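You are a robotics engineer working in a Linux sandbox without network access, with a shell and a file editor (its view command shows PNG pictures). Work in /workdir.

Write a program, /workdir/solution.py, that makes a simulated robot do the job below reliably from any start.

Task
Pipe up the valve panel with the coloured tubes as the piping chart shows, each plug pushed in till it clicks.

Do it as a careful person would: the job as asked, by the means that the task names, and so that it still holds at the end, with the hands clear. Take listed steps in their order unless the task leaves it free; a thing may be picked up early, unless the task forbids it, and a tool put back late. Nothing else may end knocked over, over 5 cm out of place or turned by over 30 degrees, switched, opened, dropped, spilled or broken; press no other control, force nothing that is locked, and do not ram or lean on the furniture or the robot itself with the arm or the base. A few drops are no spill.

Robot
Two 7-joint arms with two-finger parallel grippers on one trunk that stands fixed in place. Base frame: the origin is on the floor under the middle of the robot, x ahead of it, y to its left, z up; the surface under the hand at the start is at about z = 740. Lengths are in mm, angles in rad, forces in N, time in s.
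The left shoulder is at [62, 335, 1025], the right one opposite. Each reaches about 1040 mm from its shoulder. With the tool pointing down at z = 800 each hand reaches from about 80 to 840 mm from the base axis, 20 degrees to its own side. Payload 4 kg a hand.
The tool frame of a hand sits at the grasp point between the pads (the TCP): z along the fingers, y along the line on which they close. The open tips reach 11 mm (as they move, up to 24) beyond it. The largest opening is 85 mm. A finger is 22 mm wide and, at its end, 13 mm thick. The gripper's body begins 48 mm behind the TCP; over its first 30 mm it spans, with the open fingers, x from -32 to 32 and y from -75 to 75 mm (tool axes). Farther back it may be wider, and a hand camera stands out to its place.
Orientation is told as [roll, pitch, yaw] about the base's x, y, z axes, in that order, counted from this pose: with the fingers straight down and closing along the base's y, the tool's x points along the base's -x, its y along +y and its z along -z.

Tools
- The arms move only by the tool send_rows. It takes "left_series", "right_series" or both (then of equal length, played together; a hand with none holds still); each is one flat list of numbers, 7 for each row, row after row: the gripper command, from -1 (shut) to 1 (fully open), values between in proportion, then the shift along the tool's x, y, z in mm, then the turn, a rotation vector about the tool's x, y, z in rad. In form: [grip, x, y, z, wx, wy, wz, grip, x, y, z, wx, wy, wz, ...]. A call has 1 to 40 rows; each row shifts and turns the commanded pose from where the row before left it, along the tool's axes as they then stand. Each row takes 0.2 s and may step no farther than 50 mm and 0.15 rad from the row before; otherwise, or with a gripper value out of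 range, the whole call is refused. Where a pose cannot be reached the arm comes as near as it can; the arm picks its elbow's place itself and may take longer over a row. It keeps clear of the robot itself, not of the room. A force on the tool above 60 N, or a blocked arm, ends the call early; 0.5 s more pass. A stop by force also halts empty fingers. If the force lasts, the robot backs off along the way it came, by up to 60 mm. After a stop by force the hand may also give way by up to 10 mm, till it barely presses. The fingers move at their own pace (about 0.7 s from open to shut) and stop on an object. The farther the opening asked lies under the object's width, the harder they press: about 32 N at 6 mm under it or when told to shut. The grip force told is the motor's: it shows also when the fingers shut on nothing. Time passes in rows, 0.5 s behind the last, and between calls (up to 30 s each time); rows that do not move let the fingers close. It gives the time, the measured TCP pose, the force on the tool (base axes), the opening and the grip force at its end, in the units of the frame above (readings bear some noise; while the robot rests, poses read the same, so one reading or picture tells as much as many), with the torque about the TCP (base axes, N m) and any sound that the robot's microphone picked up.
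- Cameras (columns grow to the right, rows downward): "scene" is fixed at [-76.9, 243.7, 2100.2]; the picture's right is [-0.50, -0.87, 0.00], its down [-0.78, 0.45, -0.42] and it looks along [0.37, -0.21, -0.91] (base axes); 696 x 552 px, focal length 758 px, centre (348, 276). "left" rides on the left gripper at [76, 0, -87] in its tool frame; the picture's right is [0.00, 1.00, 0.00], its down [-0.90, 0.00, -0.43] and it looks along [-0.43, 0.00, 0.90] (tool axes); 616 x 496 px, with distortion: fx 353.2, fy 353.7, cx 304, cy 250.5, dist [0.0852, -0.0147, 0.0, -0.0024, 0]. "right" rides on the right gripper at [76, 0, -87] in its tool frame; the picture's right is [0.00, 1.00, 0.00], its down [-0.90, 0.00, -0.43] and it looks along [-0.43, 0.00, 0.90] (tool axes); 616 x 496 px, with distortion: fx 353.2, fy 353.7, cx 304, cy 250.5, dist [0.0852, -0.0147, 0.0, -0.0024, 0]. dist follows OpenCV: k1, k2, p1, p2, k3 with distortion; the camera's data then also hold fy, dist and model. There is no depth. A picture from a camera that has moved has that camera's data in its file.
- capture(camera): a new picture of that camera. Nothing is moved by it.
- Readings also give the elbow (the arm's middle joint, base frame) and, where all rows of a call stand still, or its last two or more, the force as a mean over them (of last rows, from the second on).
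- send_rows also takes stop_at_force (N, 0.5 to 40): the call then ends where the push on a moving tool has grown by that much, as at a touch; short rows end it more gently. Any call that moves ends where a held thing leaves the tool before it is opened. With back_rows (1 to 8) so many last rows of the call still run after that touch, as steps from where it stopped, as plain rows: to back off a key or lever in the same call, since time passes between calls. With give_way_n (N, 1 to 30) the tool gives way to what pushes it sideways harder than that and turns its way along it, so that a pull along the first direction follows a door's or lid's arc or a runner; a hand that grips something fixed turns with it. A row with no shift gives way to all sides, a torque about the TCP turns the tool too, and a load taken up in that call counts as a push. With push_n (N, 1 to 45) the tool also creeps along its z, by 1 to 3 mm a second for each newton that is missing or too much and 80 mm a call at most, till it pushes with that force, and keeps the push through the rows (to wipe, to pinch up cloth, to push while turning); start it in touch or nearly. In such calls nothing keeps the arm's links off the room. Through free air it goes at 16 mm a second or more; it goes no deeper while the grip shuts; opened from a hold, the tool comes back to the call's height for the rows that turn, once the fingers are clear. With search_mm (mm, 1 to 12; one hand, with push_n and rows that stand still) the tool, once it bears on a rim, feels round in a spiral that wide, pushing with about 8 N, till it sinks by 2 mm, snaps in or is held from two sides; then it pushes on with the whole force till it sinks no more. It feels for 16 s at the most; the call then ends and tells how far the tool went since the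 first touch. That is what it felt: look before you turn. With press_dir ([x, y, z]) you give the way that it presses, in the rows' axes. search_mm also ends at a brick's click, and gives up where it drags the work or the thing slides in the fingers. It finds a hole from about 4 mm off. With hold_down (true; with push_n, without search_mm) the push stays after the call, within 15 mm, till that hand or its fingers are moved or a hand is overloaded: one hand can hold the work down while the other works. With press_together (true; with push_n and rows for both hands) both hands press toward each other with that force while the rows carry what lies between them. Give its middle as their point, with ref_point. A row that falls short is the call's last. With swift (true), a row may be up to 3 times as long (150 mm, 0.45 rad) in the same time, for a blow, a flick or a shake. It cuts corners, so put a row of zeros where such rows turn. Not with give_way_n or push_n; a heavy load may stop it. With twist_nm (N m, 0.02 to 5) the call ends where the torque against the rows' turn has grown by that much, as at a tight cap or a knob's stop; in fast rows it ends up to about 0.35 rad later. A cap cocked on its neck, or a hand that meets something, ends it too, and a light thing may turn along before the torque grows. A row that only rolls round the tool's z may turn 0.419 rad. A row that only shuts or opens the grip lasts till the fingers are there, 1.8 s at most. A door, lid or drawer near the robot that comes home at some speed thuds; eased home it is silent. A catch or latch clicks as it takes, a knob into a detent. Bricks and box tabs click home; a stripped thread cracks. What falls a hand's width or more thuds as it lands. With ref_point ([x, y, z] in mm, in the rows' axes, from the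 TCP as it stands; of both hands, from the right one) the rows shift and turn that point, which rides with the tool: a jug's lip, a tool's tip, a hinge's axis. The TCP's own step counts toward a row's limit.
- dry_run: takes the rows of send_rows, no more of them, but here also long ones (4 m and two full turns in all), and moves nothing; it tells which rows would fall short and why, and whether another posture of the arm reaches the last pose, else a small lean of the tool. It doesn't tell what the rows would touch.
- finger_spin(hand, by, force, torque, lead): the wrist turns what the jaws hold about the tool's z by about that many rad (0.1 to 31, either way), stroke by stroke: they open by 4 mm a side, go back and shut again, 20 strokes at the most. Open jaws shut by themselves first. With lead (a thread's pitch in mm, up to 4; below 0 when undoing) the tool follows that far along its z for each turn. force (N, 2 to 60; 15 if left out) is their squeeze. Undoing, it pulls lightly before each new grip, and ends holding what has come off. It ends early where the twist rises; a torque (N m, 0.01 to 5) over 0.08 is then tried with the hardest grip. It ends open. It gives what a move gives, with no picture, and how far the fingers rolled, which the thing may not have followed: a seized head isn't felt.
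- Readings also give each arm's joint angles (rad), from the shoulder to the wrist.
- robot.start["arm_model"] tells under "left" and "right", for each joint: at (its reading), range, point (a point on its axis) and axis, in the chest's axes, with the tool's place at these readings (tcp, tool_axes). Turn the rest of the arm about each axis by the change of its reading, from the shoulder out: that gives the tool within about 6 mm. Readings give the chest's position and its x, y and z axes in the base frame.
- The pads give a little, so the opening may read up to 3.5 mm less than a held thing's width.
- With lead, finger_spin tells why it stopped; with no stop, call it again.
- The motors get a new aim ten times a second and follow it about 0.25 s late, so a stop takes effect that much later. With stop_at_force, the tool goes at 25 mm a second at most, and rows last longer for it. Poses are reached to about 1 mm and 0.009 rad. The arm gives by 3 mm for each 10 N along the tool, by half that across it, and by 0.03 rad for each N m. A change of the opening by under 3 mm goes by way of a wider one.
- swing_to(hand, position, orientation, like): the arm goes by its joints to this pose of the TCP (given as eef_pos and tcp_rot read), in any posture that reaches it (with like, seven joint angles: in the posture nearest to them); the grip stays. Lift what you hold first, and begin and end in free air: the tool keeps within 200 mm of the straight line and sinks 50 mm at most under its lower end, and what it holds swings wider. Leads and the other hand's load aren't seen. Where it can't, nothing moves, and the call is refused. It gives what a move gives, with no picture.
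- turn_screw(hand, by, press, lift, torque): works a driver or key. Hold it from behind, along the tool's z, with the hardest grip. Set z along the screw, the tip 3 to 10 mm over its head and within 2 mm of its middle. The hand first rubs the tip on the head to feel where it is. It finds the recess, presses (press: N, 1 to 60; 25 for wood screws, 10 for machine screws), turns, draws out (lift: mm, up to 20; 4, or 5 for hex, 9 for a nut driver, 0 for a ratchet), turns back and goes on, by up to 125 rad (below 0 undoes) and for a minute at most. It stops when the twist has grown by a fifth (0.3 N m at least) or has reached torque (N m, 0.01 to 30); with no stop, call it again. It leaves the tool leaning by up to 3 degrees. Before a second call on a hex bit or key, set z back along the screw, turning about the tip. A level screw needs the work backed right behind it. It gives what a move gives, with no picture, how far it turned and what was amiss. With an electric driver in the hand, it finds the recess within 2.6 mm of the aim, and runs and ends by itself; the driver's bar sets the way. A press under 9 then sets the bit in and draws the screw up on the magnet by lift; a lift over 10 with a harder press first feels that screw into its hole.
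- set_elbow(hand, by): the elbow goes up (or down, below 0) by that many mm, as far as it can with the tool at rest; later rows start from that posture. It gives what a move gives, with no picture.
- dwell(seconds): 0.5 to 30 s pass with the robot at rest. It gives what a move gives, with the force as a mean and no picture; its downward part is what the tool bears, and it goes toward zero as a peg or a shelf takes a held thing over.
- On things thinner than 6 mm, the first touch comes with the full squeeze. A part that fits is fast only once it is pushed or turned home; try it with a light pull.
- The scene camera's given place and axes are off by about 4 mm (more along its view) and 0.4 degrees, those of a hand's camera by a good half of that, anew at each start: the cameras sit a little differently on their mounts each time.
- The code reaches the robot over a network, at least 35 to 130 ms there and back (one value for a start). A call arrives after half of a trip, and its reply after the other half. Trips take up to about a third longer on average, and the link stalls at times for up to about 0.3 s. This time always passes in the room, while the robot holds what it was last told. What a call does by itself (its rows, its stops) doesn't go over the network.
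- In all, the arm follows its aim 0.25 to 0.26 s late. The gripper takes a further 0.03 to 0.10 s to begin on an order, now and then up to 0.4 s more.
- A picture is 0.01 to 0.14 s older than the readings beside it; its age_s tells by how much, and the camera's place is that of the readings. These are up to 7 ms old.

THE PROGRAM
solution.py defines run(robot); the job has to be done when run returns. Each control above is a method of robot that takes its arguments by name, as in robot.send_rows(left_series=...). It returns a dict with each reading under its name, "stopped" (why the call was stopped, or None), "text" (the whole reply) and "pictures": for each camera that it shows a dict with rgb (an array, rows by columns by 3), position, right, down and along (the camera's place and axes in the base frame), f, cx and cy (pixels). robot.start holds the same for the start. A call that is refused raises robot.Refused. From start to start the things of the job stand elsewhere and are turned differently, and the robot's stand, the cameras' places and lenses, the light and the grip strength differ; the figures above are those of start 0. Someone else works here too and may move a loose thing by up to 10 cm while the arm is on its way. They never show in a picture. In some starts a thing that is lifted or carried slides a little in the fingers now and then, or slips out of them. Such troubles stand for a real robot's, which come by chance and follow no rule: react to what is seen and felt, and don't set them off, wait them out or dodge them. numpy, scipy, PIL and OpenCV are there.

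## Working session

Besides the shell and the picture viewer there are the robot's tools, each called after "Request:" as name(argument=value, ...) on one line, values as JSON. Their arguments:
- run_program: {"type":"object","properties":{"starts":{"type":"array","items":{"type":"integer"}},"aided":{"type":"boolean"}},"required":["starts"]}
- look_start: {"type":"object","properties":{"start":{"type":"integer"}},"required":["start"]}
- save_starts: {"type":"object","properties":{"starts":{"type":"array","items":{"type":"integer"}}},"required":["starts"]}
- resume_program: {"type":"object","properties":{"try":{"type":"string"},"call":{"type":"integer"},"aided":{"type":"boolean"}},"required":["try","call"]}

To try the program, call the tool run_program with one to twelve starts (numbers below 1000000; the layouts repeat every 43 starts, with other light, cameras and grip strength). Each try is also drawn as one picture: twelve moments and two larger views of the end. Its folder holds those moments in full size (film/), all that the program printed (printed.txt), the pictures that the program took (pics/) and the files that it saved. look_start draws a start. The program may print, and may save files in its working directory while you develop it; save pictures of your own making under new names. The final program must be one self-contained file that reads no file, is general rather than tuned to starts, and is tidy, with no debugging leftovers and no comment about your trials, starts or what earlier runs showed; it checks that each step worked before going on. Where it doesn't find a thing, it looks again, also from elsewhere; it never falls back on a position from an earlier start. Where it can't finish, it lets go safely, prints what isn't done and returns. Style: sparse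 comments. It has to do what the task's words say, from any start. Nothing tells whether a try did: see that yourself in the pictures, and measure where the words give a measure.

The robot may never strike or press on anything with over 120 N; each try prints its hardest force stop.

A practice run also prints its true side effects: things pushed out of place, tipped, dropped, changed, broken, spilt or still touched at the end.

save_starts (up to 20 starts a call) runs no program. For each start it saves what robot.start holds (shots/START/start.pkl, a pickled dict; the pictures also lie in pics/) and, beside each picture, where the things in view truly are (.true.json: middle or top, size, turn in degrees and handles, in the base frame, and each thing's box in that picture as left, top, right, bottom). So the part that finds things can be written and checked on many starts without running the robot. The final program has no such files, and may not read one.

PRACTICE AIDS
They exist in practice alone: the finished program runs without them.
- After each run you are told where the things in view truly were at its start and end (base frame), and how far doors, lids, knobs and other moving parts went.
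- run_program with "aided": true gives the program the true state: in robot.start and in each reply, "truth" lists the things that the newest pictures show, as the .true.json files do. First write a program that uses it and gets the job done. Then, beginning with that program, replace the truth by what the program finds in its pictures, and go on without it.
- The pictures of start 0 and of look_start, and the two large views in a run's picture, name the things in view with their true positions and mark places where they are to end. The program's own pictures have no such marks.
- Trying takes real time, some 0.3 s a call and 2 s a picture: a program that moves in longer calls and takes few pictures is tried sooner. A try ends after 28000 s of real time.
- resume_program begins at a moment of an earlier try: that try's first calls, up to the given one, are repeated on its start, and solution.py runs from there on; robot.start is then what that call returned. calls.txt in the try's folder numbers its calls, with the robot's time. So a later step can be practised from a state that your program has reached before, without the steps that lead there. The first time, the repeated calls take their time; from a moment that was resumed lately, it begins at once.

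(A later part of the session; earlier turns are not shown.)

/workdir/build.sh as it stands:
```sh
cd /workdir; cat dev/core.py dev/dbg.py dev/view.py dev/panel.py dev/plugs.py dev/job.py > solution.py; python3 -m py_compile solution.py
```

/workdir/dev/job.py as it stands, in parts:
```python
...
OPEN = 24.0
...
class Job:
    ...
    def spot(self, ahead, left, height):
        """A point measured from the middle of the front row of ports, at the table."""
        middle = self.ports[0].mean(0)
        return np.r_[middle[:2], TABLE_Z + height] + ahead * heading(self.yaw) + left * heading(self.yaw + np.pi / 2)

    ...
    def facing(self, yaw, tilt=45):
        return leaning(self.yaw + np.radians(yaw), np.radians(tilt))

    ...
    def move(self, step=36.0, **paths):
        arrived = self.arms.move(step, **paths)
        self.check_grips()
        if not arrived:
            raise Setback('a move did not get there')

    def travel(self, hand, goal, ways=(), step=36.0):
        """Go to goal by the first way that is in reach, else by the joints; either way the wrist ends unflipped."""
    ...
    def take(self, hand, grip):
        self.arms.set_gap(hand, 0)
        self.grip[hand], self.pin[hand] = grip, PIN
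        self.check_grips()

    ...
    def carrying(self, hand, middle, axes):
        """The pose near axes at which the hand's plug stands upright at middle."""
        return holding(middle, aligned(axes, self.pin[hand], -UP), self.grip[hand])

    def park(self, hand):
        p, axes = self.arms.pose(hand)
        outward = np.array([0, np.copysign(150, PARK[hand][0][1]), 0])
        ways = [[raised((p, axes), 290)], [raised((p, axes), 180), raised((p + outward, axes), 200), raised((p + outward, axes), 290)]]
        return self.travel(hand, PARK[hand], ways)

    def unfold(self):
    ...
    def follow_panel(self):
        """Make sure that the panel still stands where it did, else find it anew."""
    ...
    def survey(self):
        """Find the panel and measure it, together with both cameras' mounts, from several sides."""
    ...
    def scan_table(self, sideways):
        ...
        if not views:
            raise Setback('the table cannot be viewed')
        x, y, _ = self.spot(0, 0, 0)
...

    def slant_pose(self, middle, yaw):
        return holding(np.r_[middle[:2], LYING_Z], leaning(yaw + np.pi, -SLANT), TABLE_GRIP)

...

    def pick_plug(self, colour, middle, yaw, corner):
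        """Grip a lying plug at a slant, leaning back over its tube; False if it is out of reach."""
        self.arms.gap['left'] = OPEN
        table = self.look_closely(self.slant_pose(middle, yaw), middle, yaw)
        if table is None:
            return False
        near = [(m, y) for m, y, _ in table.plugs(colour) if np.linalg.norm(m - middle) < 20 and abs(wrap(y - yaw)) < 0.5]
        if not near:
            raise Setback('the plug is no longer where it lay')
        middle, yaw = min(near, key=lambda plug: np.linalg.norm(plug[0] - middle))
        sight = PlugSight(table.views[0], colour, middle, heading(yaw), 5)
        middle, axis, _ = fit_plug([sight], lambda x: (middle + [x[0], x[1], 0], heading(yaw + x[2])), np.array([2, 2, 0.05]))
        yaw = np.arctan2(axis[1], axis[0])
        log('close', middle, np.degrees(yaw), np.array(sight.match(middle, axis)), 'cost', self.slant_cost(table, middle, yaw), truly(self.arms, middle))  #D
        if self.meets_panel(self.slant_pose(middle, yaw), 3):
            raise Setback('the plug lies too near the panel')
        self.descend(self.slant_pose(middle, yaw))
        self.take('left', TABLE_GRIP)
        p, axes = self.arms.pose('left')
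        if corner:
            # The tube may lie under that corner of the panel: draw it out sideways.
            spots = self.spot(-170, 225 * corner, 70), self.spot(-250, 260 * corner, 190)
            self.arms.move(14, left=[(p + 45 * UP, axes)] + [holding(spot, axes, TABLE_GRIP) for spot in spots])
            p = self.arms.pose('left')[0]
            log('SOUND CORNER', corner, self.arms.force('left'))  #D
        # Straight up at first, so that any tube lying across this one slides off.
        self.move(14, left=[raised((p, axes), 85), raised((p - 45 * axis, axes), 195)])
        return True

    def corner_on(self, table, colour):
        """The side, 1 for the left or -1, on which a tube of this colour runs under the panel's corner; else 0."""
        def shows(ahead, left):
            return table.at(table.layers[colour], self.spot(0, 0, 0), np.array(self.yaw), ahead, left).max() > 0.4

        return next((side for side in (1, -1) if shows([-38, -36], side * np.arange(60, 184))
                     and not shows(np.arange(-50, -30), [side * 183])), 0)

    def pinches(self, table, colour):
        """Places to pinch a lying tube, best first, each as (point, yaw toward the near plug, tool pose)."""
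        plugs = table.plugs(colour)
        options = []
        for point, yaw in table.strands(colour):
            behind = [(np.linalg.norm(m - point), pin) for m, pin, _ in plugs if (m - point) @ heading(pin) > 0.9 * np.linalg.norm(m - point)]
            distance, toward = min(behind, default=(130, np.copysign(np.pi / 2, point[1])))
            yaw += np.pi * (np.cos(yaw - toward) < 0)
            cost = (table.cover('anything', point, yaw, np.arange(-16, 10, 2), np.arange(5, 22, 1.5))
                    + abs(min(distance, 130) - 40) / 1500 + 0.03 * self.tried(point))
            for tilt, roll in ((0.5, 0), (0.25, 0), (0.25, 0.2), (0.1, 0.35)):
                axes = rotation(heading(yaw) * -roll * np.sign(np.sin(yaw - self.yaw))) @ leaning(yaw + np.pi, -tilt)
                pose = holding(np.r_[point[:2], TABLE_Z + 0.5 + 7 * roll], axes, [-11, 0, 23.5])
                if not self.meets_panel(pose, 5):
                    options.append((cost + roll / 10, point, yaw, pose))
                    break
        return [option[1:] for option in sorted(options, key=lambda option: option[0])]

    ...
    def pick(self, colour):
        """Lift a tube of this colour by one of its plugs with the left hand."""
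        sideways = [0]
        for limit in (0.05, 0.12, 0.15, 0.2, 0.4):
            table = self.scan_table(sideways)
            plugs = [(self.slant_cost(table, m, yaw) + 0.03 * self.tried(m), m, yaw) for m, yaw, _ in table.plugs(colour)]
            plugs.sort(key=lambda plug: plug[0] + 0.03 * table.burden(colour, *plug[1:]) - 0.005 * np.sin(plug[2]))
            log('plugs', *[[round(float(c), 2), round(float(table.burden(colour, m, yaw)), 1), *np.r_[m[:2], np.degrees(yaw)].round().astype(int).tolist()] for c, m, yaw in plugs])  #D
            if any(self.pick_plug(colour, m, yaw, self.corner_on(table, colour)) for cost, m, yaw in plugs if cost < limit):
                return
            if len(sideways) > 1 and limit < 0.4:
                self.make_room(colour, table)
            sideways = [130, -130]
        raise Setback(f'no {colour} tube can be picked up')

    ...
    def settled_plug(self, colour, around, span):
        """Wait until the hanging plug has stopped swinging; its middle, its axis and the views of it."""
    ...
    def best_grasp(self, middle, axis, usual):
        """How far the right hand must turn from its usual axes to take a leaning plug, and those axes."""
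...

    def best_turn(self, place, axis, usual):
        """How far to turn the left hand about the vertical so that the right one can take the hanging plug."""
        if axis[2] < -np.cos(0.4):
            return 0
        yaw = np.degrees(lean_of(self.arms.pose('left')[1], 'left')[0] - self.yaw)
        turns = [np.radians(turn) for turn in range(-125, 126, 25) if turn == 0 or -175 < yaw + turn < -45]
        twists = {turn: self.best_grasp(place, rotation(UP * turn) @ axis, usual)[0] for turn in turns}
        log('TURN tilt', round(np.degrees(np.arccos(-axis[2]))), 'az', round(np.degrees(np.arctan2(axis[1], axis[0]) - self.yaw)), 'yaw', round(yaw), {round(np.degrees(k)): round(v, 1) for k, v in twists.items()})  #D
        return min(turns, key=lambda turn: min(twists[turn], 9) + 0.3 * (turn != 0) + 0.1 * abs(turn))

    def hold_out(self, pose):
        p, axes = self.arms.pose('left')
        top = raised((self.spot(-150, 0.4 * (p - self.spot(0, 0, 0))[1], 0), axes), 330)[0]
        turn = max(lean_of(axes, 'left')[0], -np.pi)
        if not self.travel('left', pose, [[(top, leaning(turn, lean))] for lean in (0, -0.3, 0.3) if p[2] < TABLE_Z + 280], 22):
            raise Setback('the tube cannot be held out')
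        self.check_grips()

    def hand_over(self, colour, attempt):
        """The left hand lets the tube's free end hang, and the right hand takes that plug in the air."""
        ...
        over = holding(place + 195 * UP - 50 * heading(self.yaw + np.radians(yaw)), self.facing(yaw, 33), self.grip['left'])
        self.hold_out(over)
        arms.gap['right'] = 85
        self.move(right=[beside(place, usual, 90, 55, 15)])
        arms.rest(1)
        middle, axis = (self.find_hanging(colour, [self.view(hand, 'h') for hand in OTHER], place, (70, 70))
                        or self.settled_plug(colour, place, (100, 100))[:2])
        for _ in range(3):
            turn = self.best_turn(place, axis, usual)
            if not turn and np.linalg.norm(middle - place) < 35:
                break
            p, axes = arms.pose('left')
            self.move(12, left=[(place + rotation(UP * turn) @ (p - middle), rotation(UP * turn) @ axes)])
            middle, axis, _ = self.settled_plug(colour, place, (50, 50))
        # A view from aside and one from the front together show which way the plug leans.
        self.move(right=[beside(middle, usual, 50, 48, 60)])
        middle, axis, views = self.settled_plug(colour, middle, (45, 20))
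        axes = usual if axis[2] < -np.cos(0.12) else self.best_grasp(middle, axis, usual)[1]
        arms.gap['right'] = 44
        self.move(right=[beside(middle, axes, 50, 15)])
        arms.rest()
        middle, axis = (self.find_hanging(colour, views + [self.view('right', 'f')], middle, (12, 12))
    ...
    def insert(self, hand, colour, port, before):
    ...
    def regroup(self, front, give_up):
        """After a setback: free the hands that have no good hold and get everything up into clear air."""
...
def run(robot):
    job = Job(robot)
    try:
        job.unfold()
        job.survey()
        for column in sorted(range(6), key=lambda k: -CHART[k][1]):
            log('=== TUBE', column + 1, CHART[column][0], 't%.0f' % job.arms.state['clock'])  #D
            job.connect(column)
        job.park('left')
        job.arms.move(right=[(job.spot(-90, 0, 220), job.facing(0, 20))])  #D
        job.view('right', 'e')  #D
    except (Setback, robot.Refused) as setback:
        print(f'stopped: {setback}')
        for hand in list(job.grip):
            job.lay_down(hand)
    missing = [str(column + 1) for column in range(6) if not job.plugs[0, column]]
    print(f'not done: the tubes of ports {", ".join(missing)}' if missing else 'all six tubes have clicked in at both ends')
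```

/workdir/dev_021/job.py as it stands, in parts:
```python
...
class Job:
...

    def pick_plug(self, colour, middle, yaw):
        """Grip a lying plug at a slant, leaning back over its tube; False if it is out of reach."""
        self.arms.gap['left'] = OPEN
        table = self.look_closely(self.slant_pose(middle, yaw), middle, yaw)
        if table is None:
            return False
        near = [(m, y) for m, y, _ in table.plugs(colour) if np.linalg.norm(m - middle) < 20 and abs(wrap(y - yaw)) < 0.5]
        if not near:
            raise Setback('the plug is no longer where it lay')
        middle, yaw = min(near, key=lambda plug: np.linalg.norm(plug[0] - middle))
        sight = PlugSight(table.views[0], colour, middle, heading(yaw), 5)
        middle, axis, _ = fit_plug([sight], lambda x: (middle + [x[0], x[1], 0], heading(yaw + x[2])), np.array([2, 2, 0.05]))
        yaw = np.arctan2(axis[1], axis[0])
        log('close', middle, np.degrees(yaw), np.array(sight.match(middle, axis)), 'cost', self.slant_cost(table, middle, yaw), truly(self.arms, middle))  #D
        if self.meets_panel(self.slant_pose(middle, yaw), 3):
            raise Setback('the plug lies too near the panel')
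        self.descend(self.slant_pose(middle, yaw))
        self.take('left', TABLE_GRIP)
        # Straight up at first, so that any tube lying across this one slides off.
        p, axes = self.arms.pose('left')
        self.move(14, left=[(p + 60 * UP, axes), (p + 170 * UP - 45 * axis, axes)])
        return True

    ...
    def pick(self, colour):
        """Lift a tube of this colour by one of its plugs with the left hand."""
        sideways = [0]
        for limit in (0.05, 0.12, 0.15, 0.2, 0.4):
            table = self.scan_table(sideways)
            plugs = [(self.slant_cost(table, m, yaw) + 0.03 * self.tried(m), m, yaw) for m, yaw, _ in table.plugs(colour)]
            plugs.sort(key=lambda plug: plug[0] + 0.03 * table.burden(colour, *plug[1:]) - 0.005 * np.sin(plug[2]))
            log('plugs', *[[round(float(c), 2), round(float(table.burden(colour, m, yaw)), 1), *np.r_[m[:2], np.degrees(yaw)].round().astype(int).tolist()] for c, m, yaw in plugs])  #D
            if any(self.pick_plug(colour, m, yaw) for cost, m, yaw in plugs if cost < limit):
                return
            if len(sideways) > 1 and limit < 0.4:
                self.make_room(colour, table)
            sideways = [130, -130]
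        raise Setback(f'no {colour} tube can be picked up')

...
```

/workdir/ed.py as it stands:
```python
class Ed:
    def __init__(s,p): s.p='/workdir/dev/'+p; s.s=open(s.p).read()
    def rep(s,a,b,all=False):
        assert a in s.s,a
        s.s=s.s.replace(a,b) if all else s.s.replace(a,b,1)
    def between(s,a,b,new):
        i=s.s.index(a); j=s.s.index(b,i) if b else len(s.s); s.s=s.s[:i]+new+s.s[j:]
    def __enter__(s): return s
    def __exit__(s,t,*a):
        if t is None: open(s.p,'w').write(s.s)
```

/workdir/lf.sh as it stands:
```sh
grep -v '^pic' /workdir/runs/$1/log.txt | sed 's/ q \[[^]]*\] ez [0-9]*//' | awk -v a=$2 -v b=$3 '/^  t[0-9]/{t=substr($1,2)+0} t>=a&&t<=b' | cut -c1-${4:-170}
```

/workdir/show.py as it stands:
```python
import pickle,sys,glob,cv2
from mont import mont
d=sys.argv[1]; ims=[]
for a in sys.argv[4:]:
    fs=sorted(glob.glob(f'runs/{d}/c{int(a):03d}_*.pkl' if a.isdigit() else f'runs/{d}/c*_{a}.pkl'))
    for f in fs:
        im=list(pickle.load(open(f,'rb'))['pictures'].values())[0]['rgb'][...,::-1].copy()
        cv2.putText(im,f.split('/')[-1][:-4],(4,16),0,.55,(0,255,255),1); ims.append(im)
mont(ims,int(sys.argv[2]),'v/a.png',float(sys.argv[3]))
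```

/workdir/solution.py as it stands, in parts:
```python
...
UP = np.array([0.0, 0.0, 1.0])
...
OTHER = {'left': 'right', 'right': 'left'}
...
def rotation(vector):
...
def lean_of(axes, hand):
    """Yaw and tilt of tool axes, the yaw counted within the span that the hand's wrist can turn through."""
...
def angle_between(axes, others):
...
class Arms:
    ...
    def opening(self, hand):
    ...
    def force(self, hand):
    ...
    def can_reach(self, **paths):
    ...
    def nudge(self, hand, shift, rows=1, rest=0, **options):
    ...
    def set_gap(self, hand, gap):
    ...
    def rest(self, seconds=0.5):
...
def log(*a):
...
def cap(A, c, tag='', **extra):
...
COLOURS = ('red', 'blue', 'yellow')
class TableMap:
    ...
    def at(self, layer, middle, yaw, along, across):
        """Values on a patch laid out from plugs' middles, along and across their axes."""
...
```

View /workdir/v/a.png

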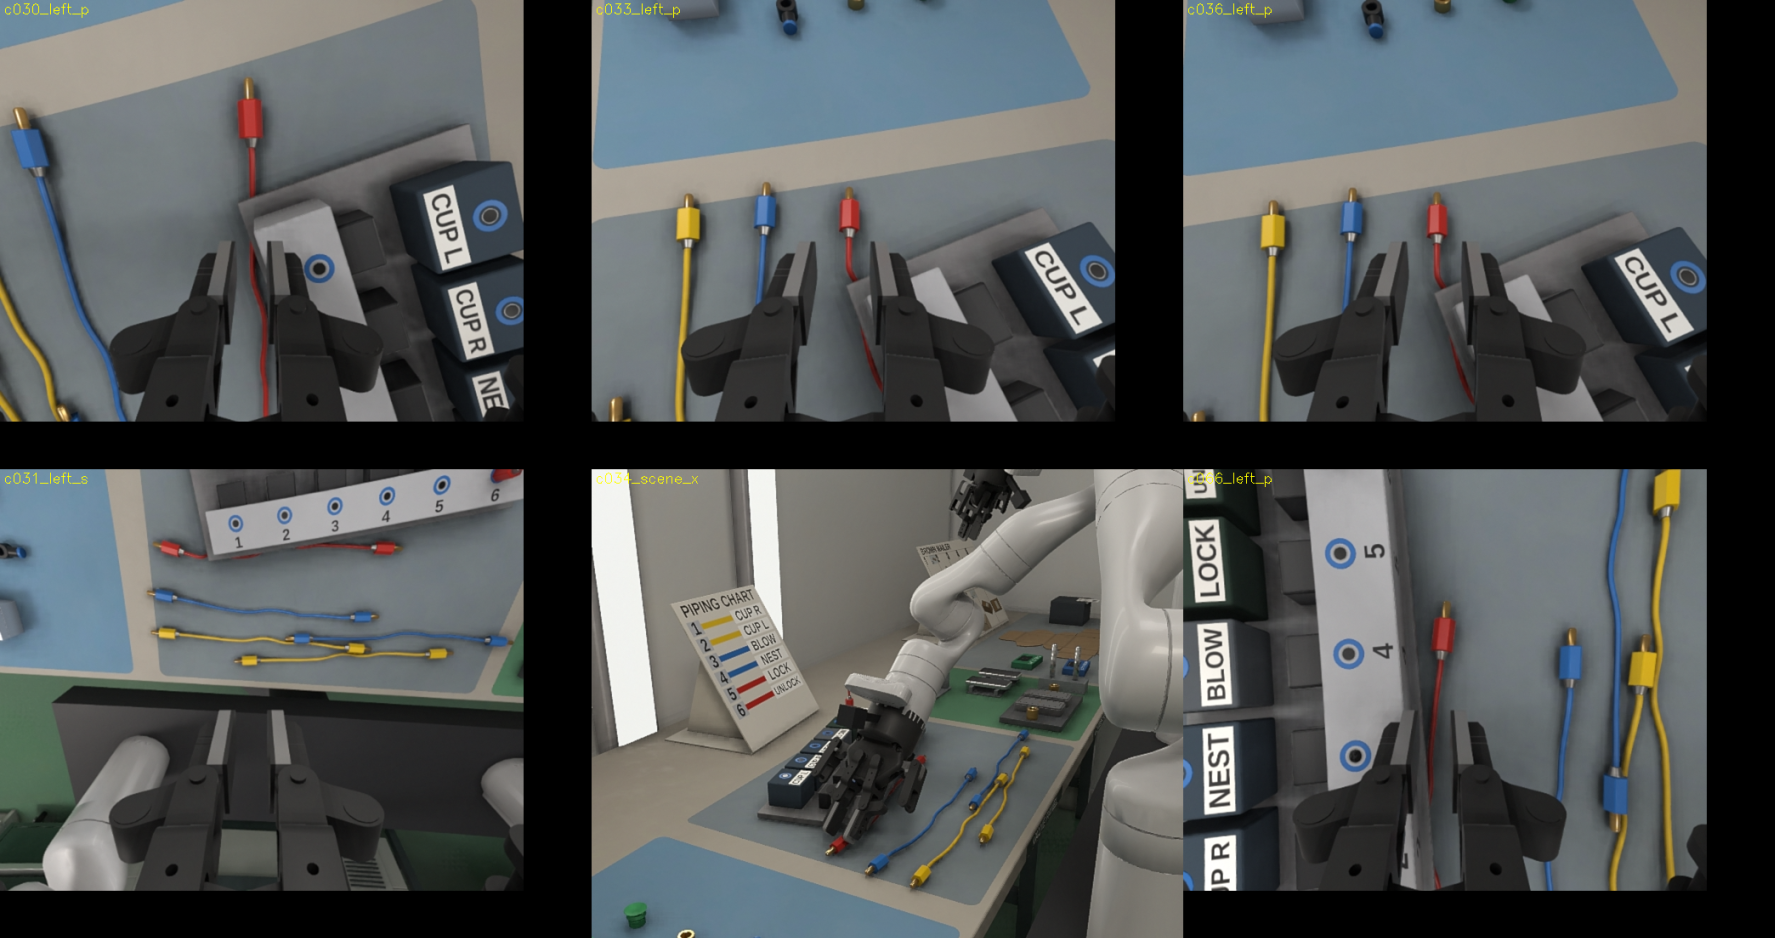

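```bash
cd /workdir; cat > /tmp/e.py <<'EOF'
import sys; sys.path.insert(0,'/workdir')
from ed import Ed
with Ed('job.py') as e:
    e.rep("def pick_plug(self, colour, middle, yaw, corner):","def pick_plug(self, colour, middle, yaw):")
    e.between("        p, axes = self.arms.pose('left')\n        if corner:","        return True\n\n    def corner_on",'''        # Straight up at first, so that any tube lying across this one slides off.
        p, axes = self.arms.pose('left')
        self.move(14, left=[(p + 60 * UP, axes), (p + 170 * UP - 45 * axis, axes)])
''')
    e.between("    def corner_on(self","    def pinches(self","")
    e.rep("self.pick_plug(colour, m, yaw, self.corner_on(table, colour)) for","self.pick_plug(colour, m, yaw) for")
    e.rep("    def slant_pose(self",'''    def pinned_side(self):
        """The side, 1 for the left or -1, on which a tube runs under the panel's front corner; else 0."""
        table = self.scan_table([0])

        def shows(colour, ahead, left):
            return table.at(table.layers[colour], self.spot(0, 0, 0), np.array(self.yaw), ahead, left).max() > 0.4

        return next((side for side in (1, -1) for colour in COLOURS if shows(colour, [-38, -36], side * np.arange(60, 184))
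                     and not shows(colour, np.arange(-50, -30), [side * 183])), 0)

    def ease_back(self, side):
        """Lift one end of the panel by its front block and set it down a little farther back."""
        arms, hand = self.arms, 'left' if side > 0 else 'right'
        p, axes = self.spot(-7, 145 * side, 52), self.facing(-90, 0)
        self.park(OTHER[hand])
        arms.gap[hand] = 62
        if not self.travel(hand, (p + 120 * UP, axes)):
            return
        arms.move(20, **{hand: [(p + 20 * UP, axes)]})
        arms.nudge(hand, -20 * UP, rows=6, stop_at_force=6)
        arms.set_gap(hand, 0)
        log('SOUND BLOCK', arms.opening(hand), arms.pose(hand)[0] - p)  #D
        if 35 < arms.opening(hand) < 52:
            p, pivot, turn = arms.pose(hand)[0], self.spot(45, -180 * side, 0), rotation(UP * -0.08 * side)
            back = pivot + turn @ (p - pivot)
            arms.move(5, **{hand: [(p + 9 * UP, axes)]})  #D
            cap(arms, 'scene', 'x')  #D
            arms.move(5, **{hand: [(p + 9 * UP, axes), (back + 9 * UP, turn @ axes)]})
            arms.nudge(hand, -14 * UP, rows=7, stop_at_force=np.clip(3 - arms.force(hand)[2], 4, 15))
        arms.set_gap(hand, 62)
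        arms.nudge(hand, 100 * UP, rows=6)
        arms.gap[hand] = OPEN
        self.park(hand)

    def slant_pose(self''')
    e.rep("""        job.survey()
""","""        job.survey()
        for _ in range(2):
            side = job.pinned_side()
            if not side:
                break
            job.ease_back(side)
            job.survey()
""")
    e.between("    def best_turn(self","    def hold_out",'''    def presenting(self, middle, axis, place, usual):
        """The left hand's pose at which its hanging plug is near place and leans a way that the right can take."""
        p, axes = self.arms.pose('left')
        yaw, options = np.degrees(lean_of(axes, 'left')[0] - self.yaw), []
        for turn in range(-125, 126, 25) if axis[2] > -np.cos(0.4) else ():
            spin = rotation(UP * np.radians(turn))
            pose = place + spin @ (p - middle), spin @ axes
            if not turn or (-175 < yaw + turn < -45 and self.arms.can_reach(left=[pose])):
                options.append((min(self.best_grasp(place, spin @ axis, usual)[0], 9) + 0.4 * (turn != 0) + abs(turn) / 500, pose))
                log('TURN tilt', round(np.degrees(np.arccos(-axis[2]))), 'az', round(np.degrees(np.arctan2(axis[1], axis[0]) - self.yaw)), 'yaw', round(yaw), turn, round(options[-1][0], 1))  #D
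        return min(options, key=lambda option: option[0])[1] if options else (place + p - middle, axes)

''')
    e.between("            turn = self.best_turn","            middle, axis, _ = self.settled_plug(colour, place, (50, 50))",'''            pose = self.presenting(middle, axis, place, usual)
            if np.linalg.norm(middle - place) < 35 and angle_between(pose[1], arms.pose('left')[1]) < 0.1:
                break
            self.move(12, left=[pose])
''')
EOF
python3 /tmp/e.py; sh build.sh
cat > dev/kink.py <<'EOF'

def run(robot):
    job = Job(robot); arms = job.arms
    job.unfold(); job.survey()
    for _ in range(2):
        side = job.pinned_side()
        if not side: break
        job.ease_back(side); job.survey()
    job.seated, job.fumbled = False, None
    rng = np.random.default_rng(int(job.panel[0]))
    colour = 'red'
    for cycle in range(9):
        log('=== TUBE', cycle, colour, 't%.0f' % arms.state['clock'])
        if arms.state['clock'] > 900: break
        try:
            job.attempted = []
            if not job.grip: job.follow_panel()
            front, rear = job.ports[0, 2], job.ports[1, 2]
            if 'left' not in job.grip: job.pick(colour)
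            job.hand_over(colour, 0)
            job.move(25, right=[job.carrying('right', job.spot(-110, 60, 150), job.facing(0))])
            arms.rest()
            T = [t for t in cap(arms, 'left', 'k')['truth'] if 'plug' in t['name']]
            p, axes = arms.pose('right'); t = min(T, key=lambda t: np.linalg.norm(t['centre'] - p))
            log('SOUND HELD', (np.array(t['centre']) - p) @ axes, 'tilt', t.get('tilt'), arms.opening('right'))
            job.fumbled = 'left'
            job.regroup(front, False)
        except (Setback, robot.Refused) as setback:
            log('SETBACK t%.0f' % arms.state['clock'], setback, [arms.opening(h) for h in OTHER])
            cap(arms, 'scene', 'x')
            job.regroup(front, False)
EOF
cat dev/kink.py >> solution.py
cat > ev.sh <<'EOF'
for r in "$@"; do echo "## $r"; grep -E '^(===|SETBACK|STOP|SOUND|TURN|GRASP|INSERT [a-z]* \[\]|pinch|SWING)' /workdir/runs/$r/log.txt | cut -c1-${W:-130} | sed 's/=== TUBE/T/' | awk '/^TURN/{k=$3" "$5" "$7; if(k!=last){if(o)print ""; printf "TURN tilt %s az %s yaw %s:",$3,$5,$7}; printf " %s=%s",$8,$9; last=k; o=1; next} {last=""} /^GRASP tilt [0-9] twist 0/{next} /^T /{printf "%s%s", (o?"":"| "), $0 " | "; o=1; next} {if(o)print ""; o=0; print}'; echo; done
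EOF
```

```text
(no output)
```

Request:
run_program(starts=[15,17], aided=true)

```text
start 15: the program ran to its end; ended at 934 s after 834 calls; force stops 1, the hardest at 69 N; side effects: tube red b is still touched; tube red is still touched; picture: runs/024_start15/film.png
truly, at the start (base frame, mm): yellow tube middle [274.0, 11.0, 743.0]; yellow plug middle [259.0, 154.0, 746.0], turned -102.0 degrees; yellow plug middle [288.0, -132.0, 746.0], turned -115.0 degrees; yellow tube middle [292.0, 132.0, 743.0]; yellow plug middle [294.0, 275.0, 746.0], turned -109.0 degrees; yellow plug middle [289.0, -12.0, 746.0], turned -122.0 degrees; blue tube middle [319.0, -65.0, 743.0]; blue plug middle [327.0, 78.0, 746.0], turned -132.0 degrees; blue plug middle [311.0, -209.0, 746.0], turned -70.0 degrees; blue tube middle [355.0, 78.0, 743.0]; blue plug middle [346.0, 221.0, 746.0], turned -126.0 degrees; blue plug middle [364.0, -65.0, 746.0], turned -63.0 degrees; red tube middle [378.0, -28.0, 743.0]; red plug middle [388.0, 115.0, 746.0], turned -106.0 degrees; red plug middle [367.0, -171.0, 746.0], turned -126.0 degrees; red tube middle [452.0, 120.0, 744.0]
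truly, at the end (base frame, mm): yellow tube middle [274.0, 11.0, 743.0]; yellow plug middle [259.0, 154.0, 746.0], turned -102.0 degrees; yellow plug middle [288.0, -132.0, 746.0], turned -115.0 degrees; yellow tube middle [292.0, 132.0, 743.0]; yellow plug middle [294.0, 275.0, 746.0], turned -109.0 degrees; yellow plug middle [289.0, -12.0, 746.0], turned -122.0 degrees; blue tube middle [319.0, -65.0, 743.0]; blue plug middle [327.0, 78.0, 746.0], turned 15.0 degrees; blue plug middle [311.0, -209.0, 746.0], turned 2.0 degrees; blue tube middle [351.0, 75.0, 743.0]; blue plug middle [346.0, 219.0, 746.0], turned 110.0 degrees; blue plug middle [362.0, -68.0, 746.0], turned 47.0 degrees; red tube middle [395.0, -13.0, 746.0]; red plug middle [412.0, -84.0, 747.0], turned 102.0 degrees; red plug middle [334.0, -47.0, 749.0], turned -112.0 degrees; red tube middle [413.0, 93.0, 940.0]

start 17: the program ran to its end; ended at 918 s after 796 calls; force stops 0; side effects: none; picture: runs/024_start17/film.png
truly, at the start (base frame, mm): yellow tube middle [299.0, -28.0, 743.0]; yellow plug middle [299.0, 116.0, 746.0], turned -108.0 degrees; yellow plug middle [299.0, -171.0, 746.0], turned -121.0 degrees; yellow tube middle [347.0, 120.0, 743.0]; yellow plug middle [342.0, 263.0, 746.0], turned -105.0 degrees; yellow plug middle [352.0, -23.0, 746.0], turned -119.0 degrees; blue tube middle [396.0, -23.0, 743.0]; blue plug middle [386.0, 121.0, 746.0], turned -55.0 degrees; blue plug middle [406.0, -166.0, 746.0], turned -63.0 degrees; blue tube middle [397.0, 82.0, 745.0]; blue plug middle [403.0, 224.0, 746.0], turned 28.0 degrees; blue plug middle [368.0, -57.0, 747.0], turned -112.0 degrees; red tube middle [453.0, 21.0, 743.0]; red plug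 middle [453.0, 165.0, 746.0], turned -101.0 degrees; red plug middle [453.0, -122.0, 746.0], turned -135.0 degrees; red tube middle [468.0, 105.0, 743.0]
truly, at the end (base frame, mm): yellow tube middle [299.0, -28.0, 743.0]; yellow plug middle [299.0, 116.0, 746.0], turned -108.0 degrees; yellow plug middle [299.0, -171.0, 746.0], turned -121.0 degrees; yellow tube middle [347.0, 120.0, 743.0]; yellow plug middle [342.0, 263.0, 746.0], turned -105.0 degrees; yellow plug middle [352.0, -23.0, 746.0], turned -119.0 degrees; blue tube middle [392.0, -23.0, 743.0]; blue plug middle [376.0, 120.0, 746.0], turned 123.0 degrees; blue plug middle [406.0, -166.0, 746.0], turned 81.0 degrees; blue tube middle [387.0, 82.0, 745.0]; blue plug middle [403.0, 224.0, 746.0], turned 5.0 degrees; blue plug middle [368.0, -60.0, 746.0], turned -109.0 degrees; red tube middle [500.0, -31.0, 749.0]; red plug middle [436.0, -82.0, 747.0], turned 33.0 degrees; red plug middle [455.0, 51.0, 746.0], turned 99.0 degrees; red tube middle [484.0, 97.0, 754.0]
```

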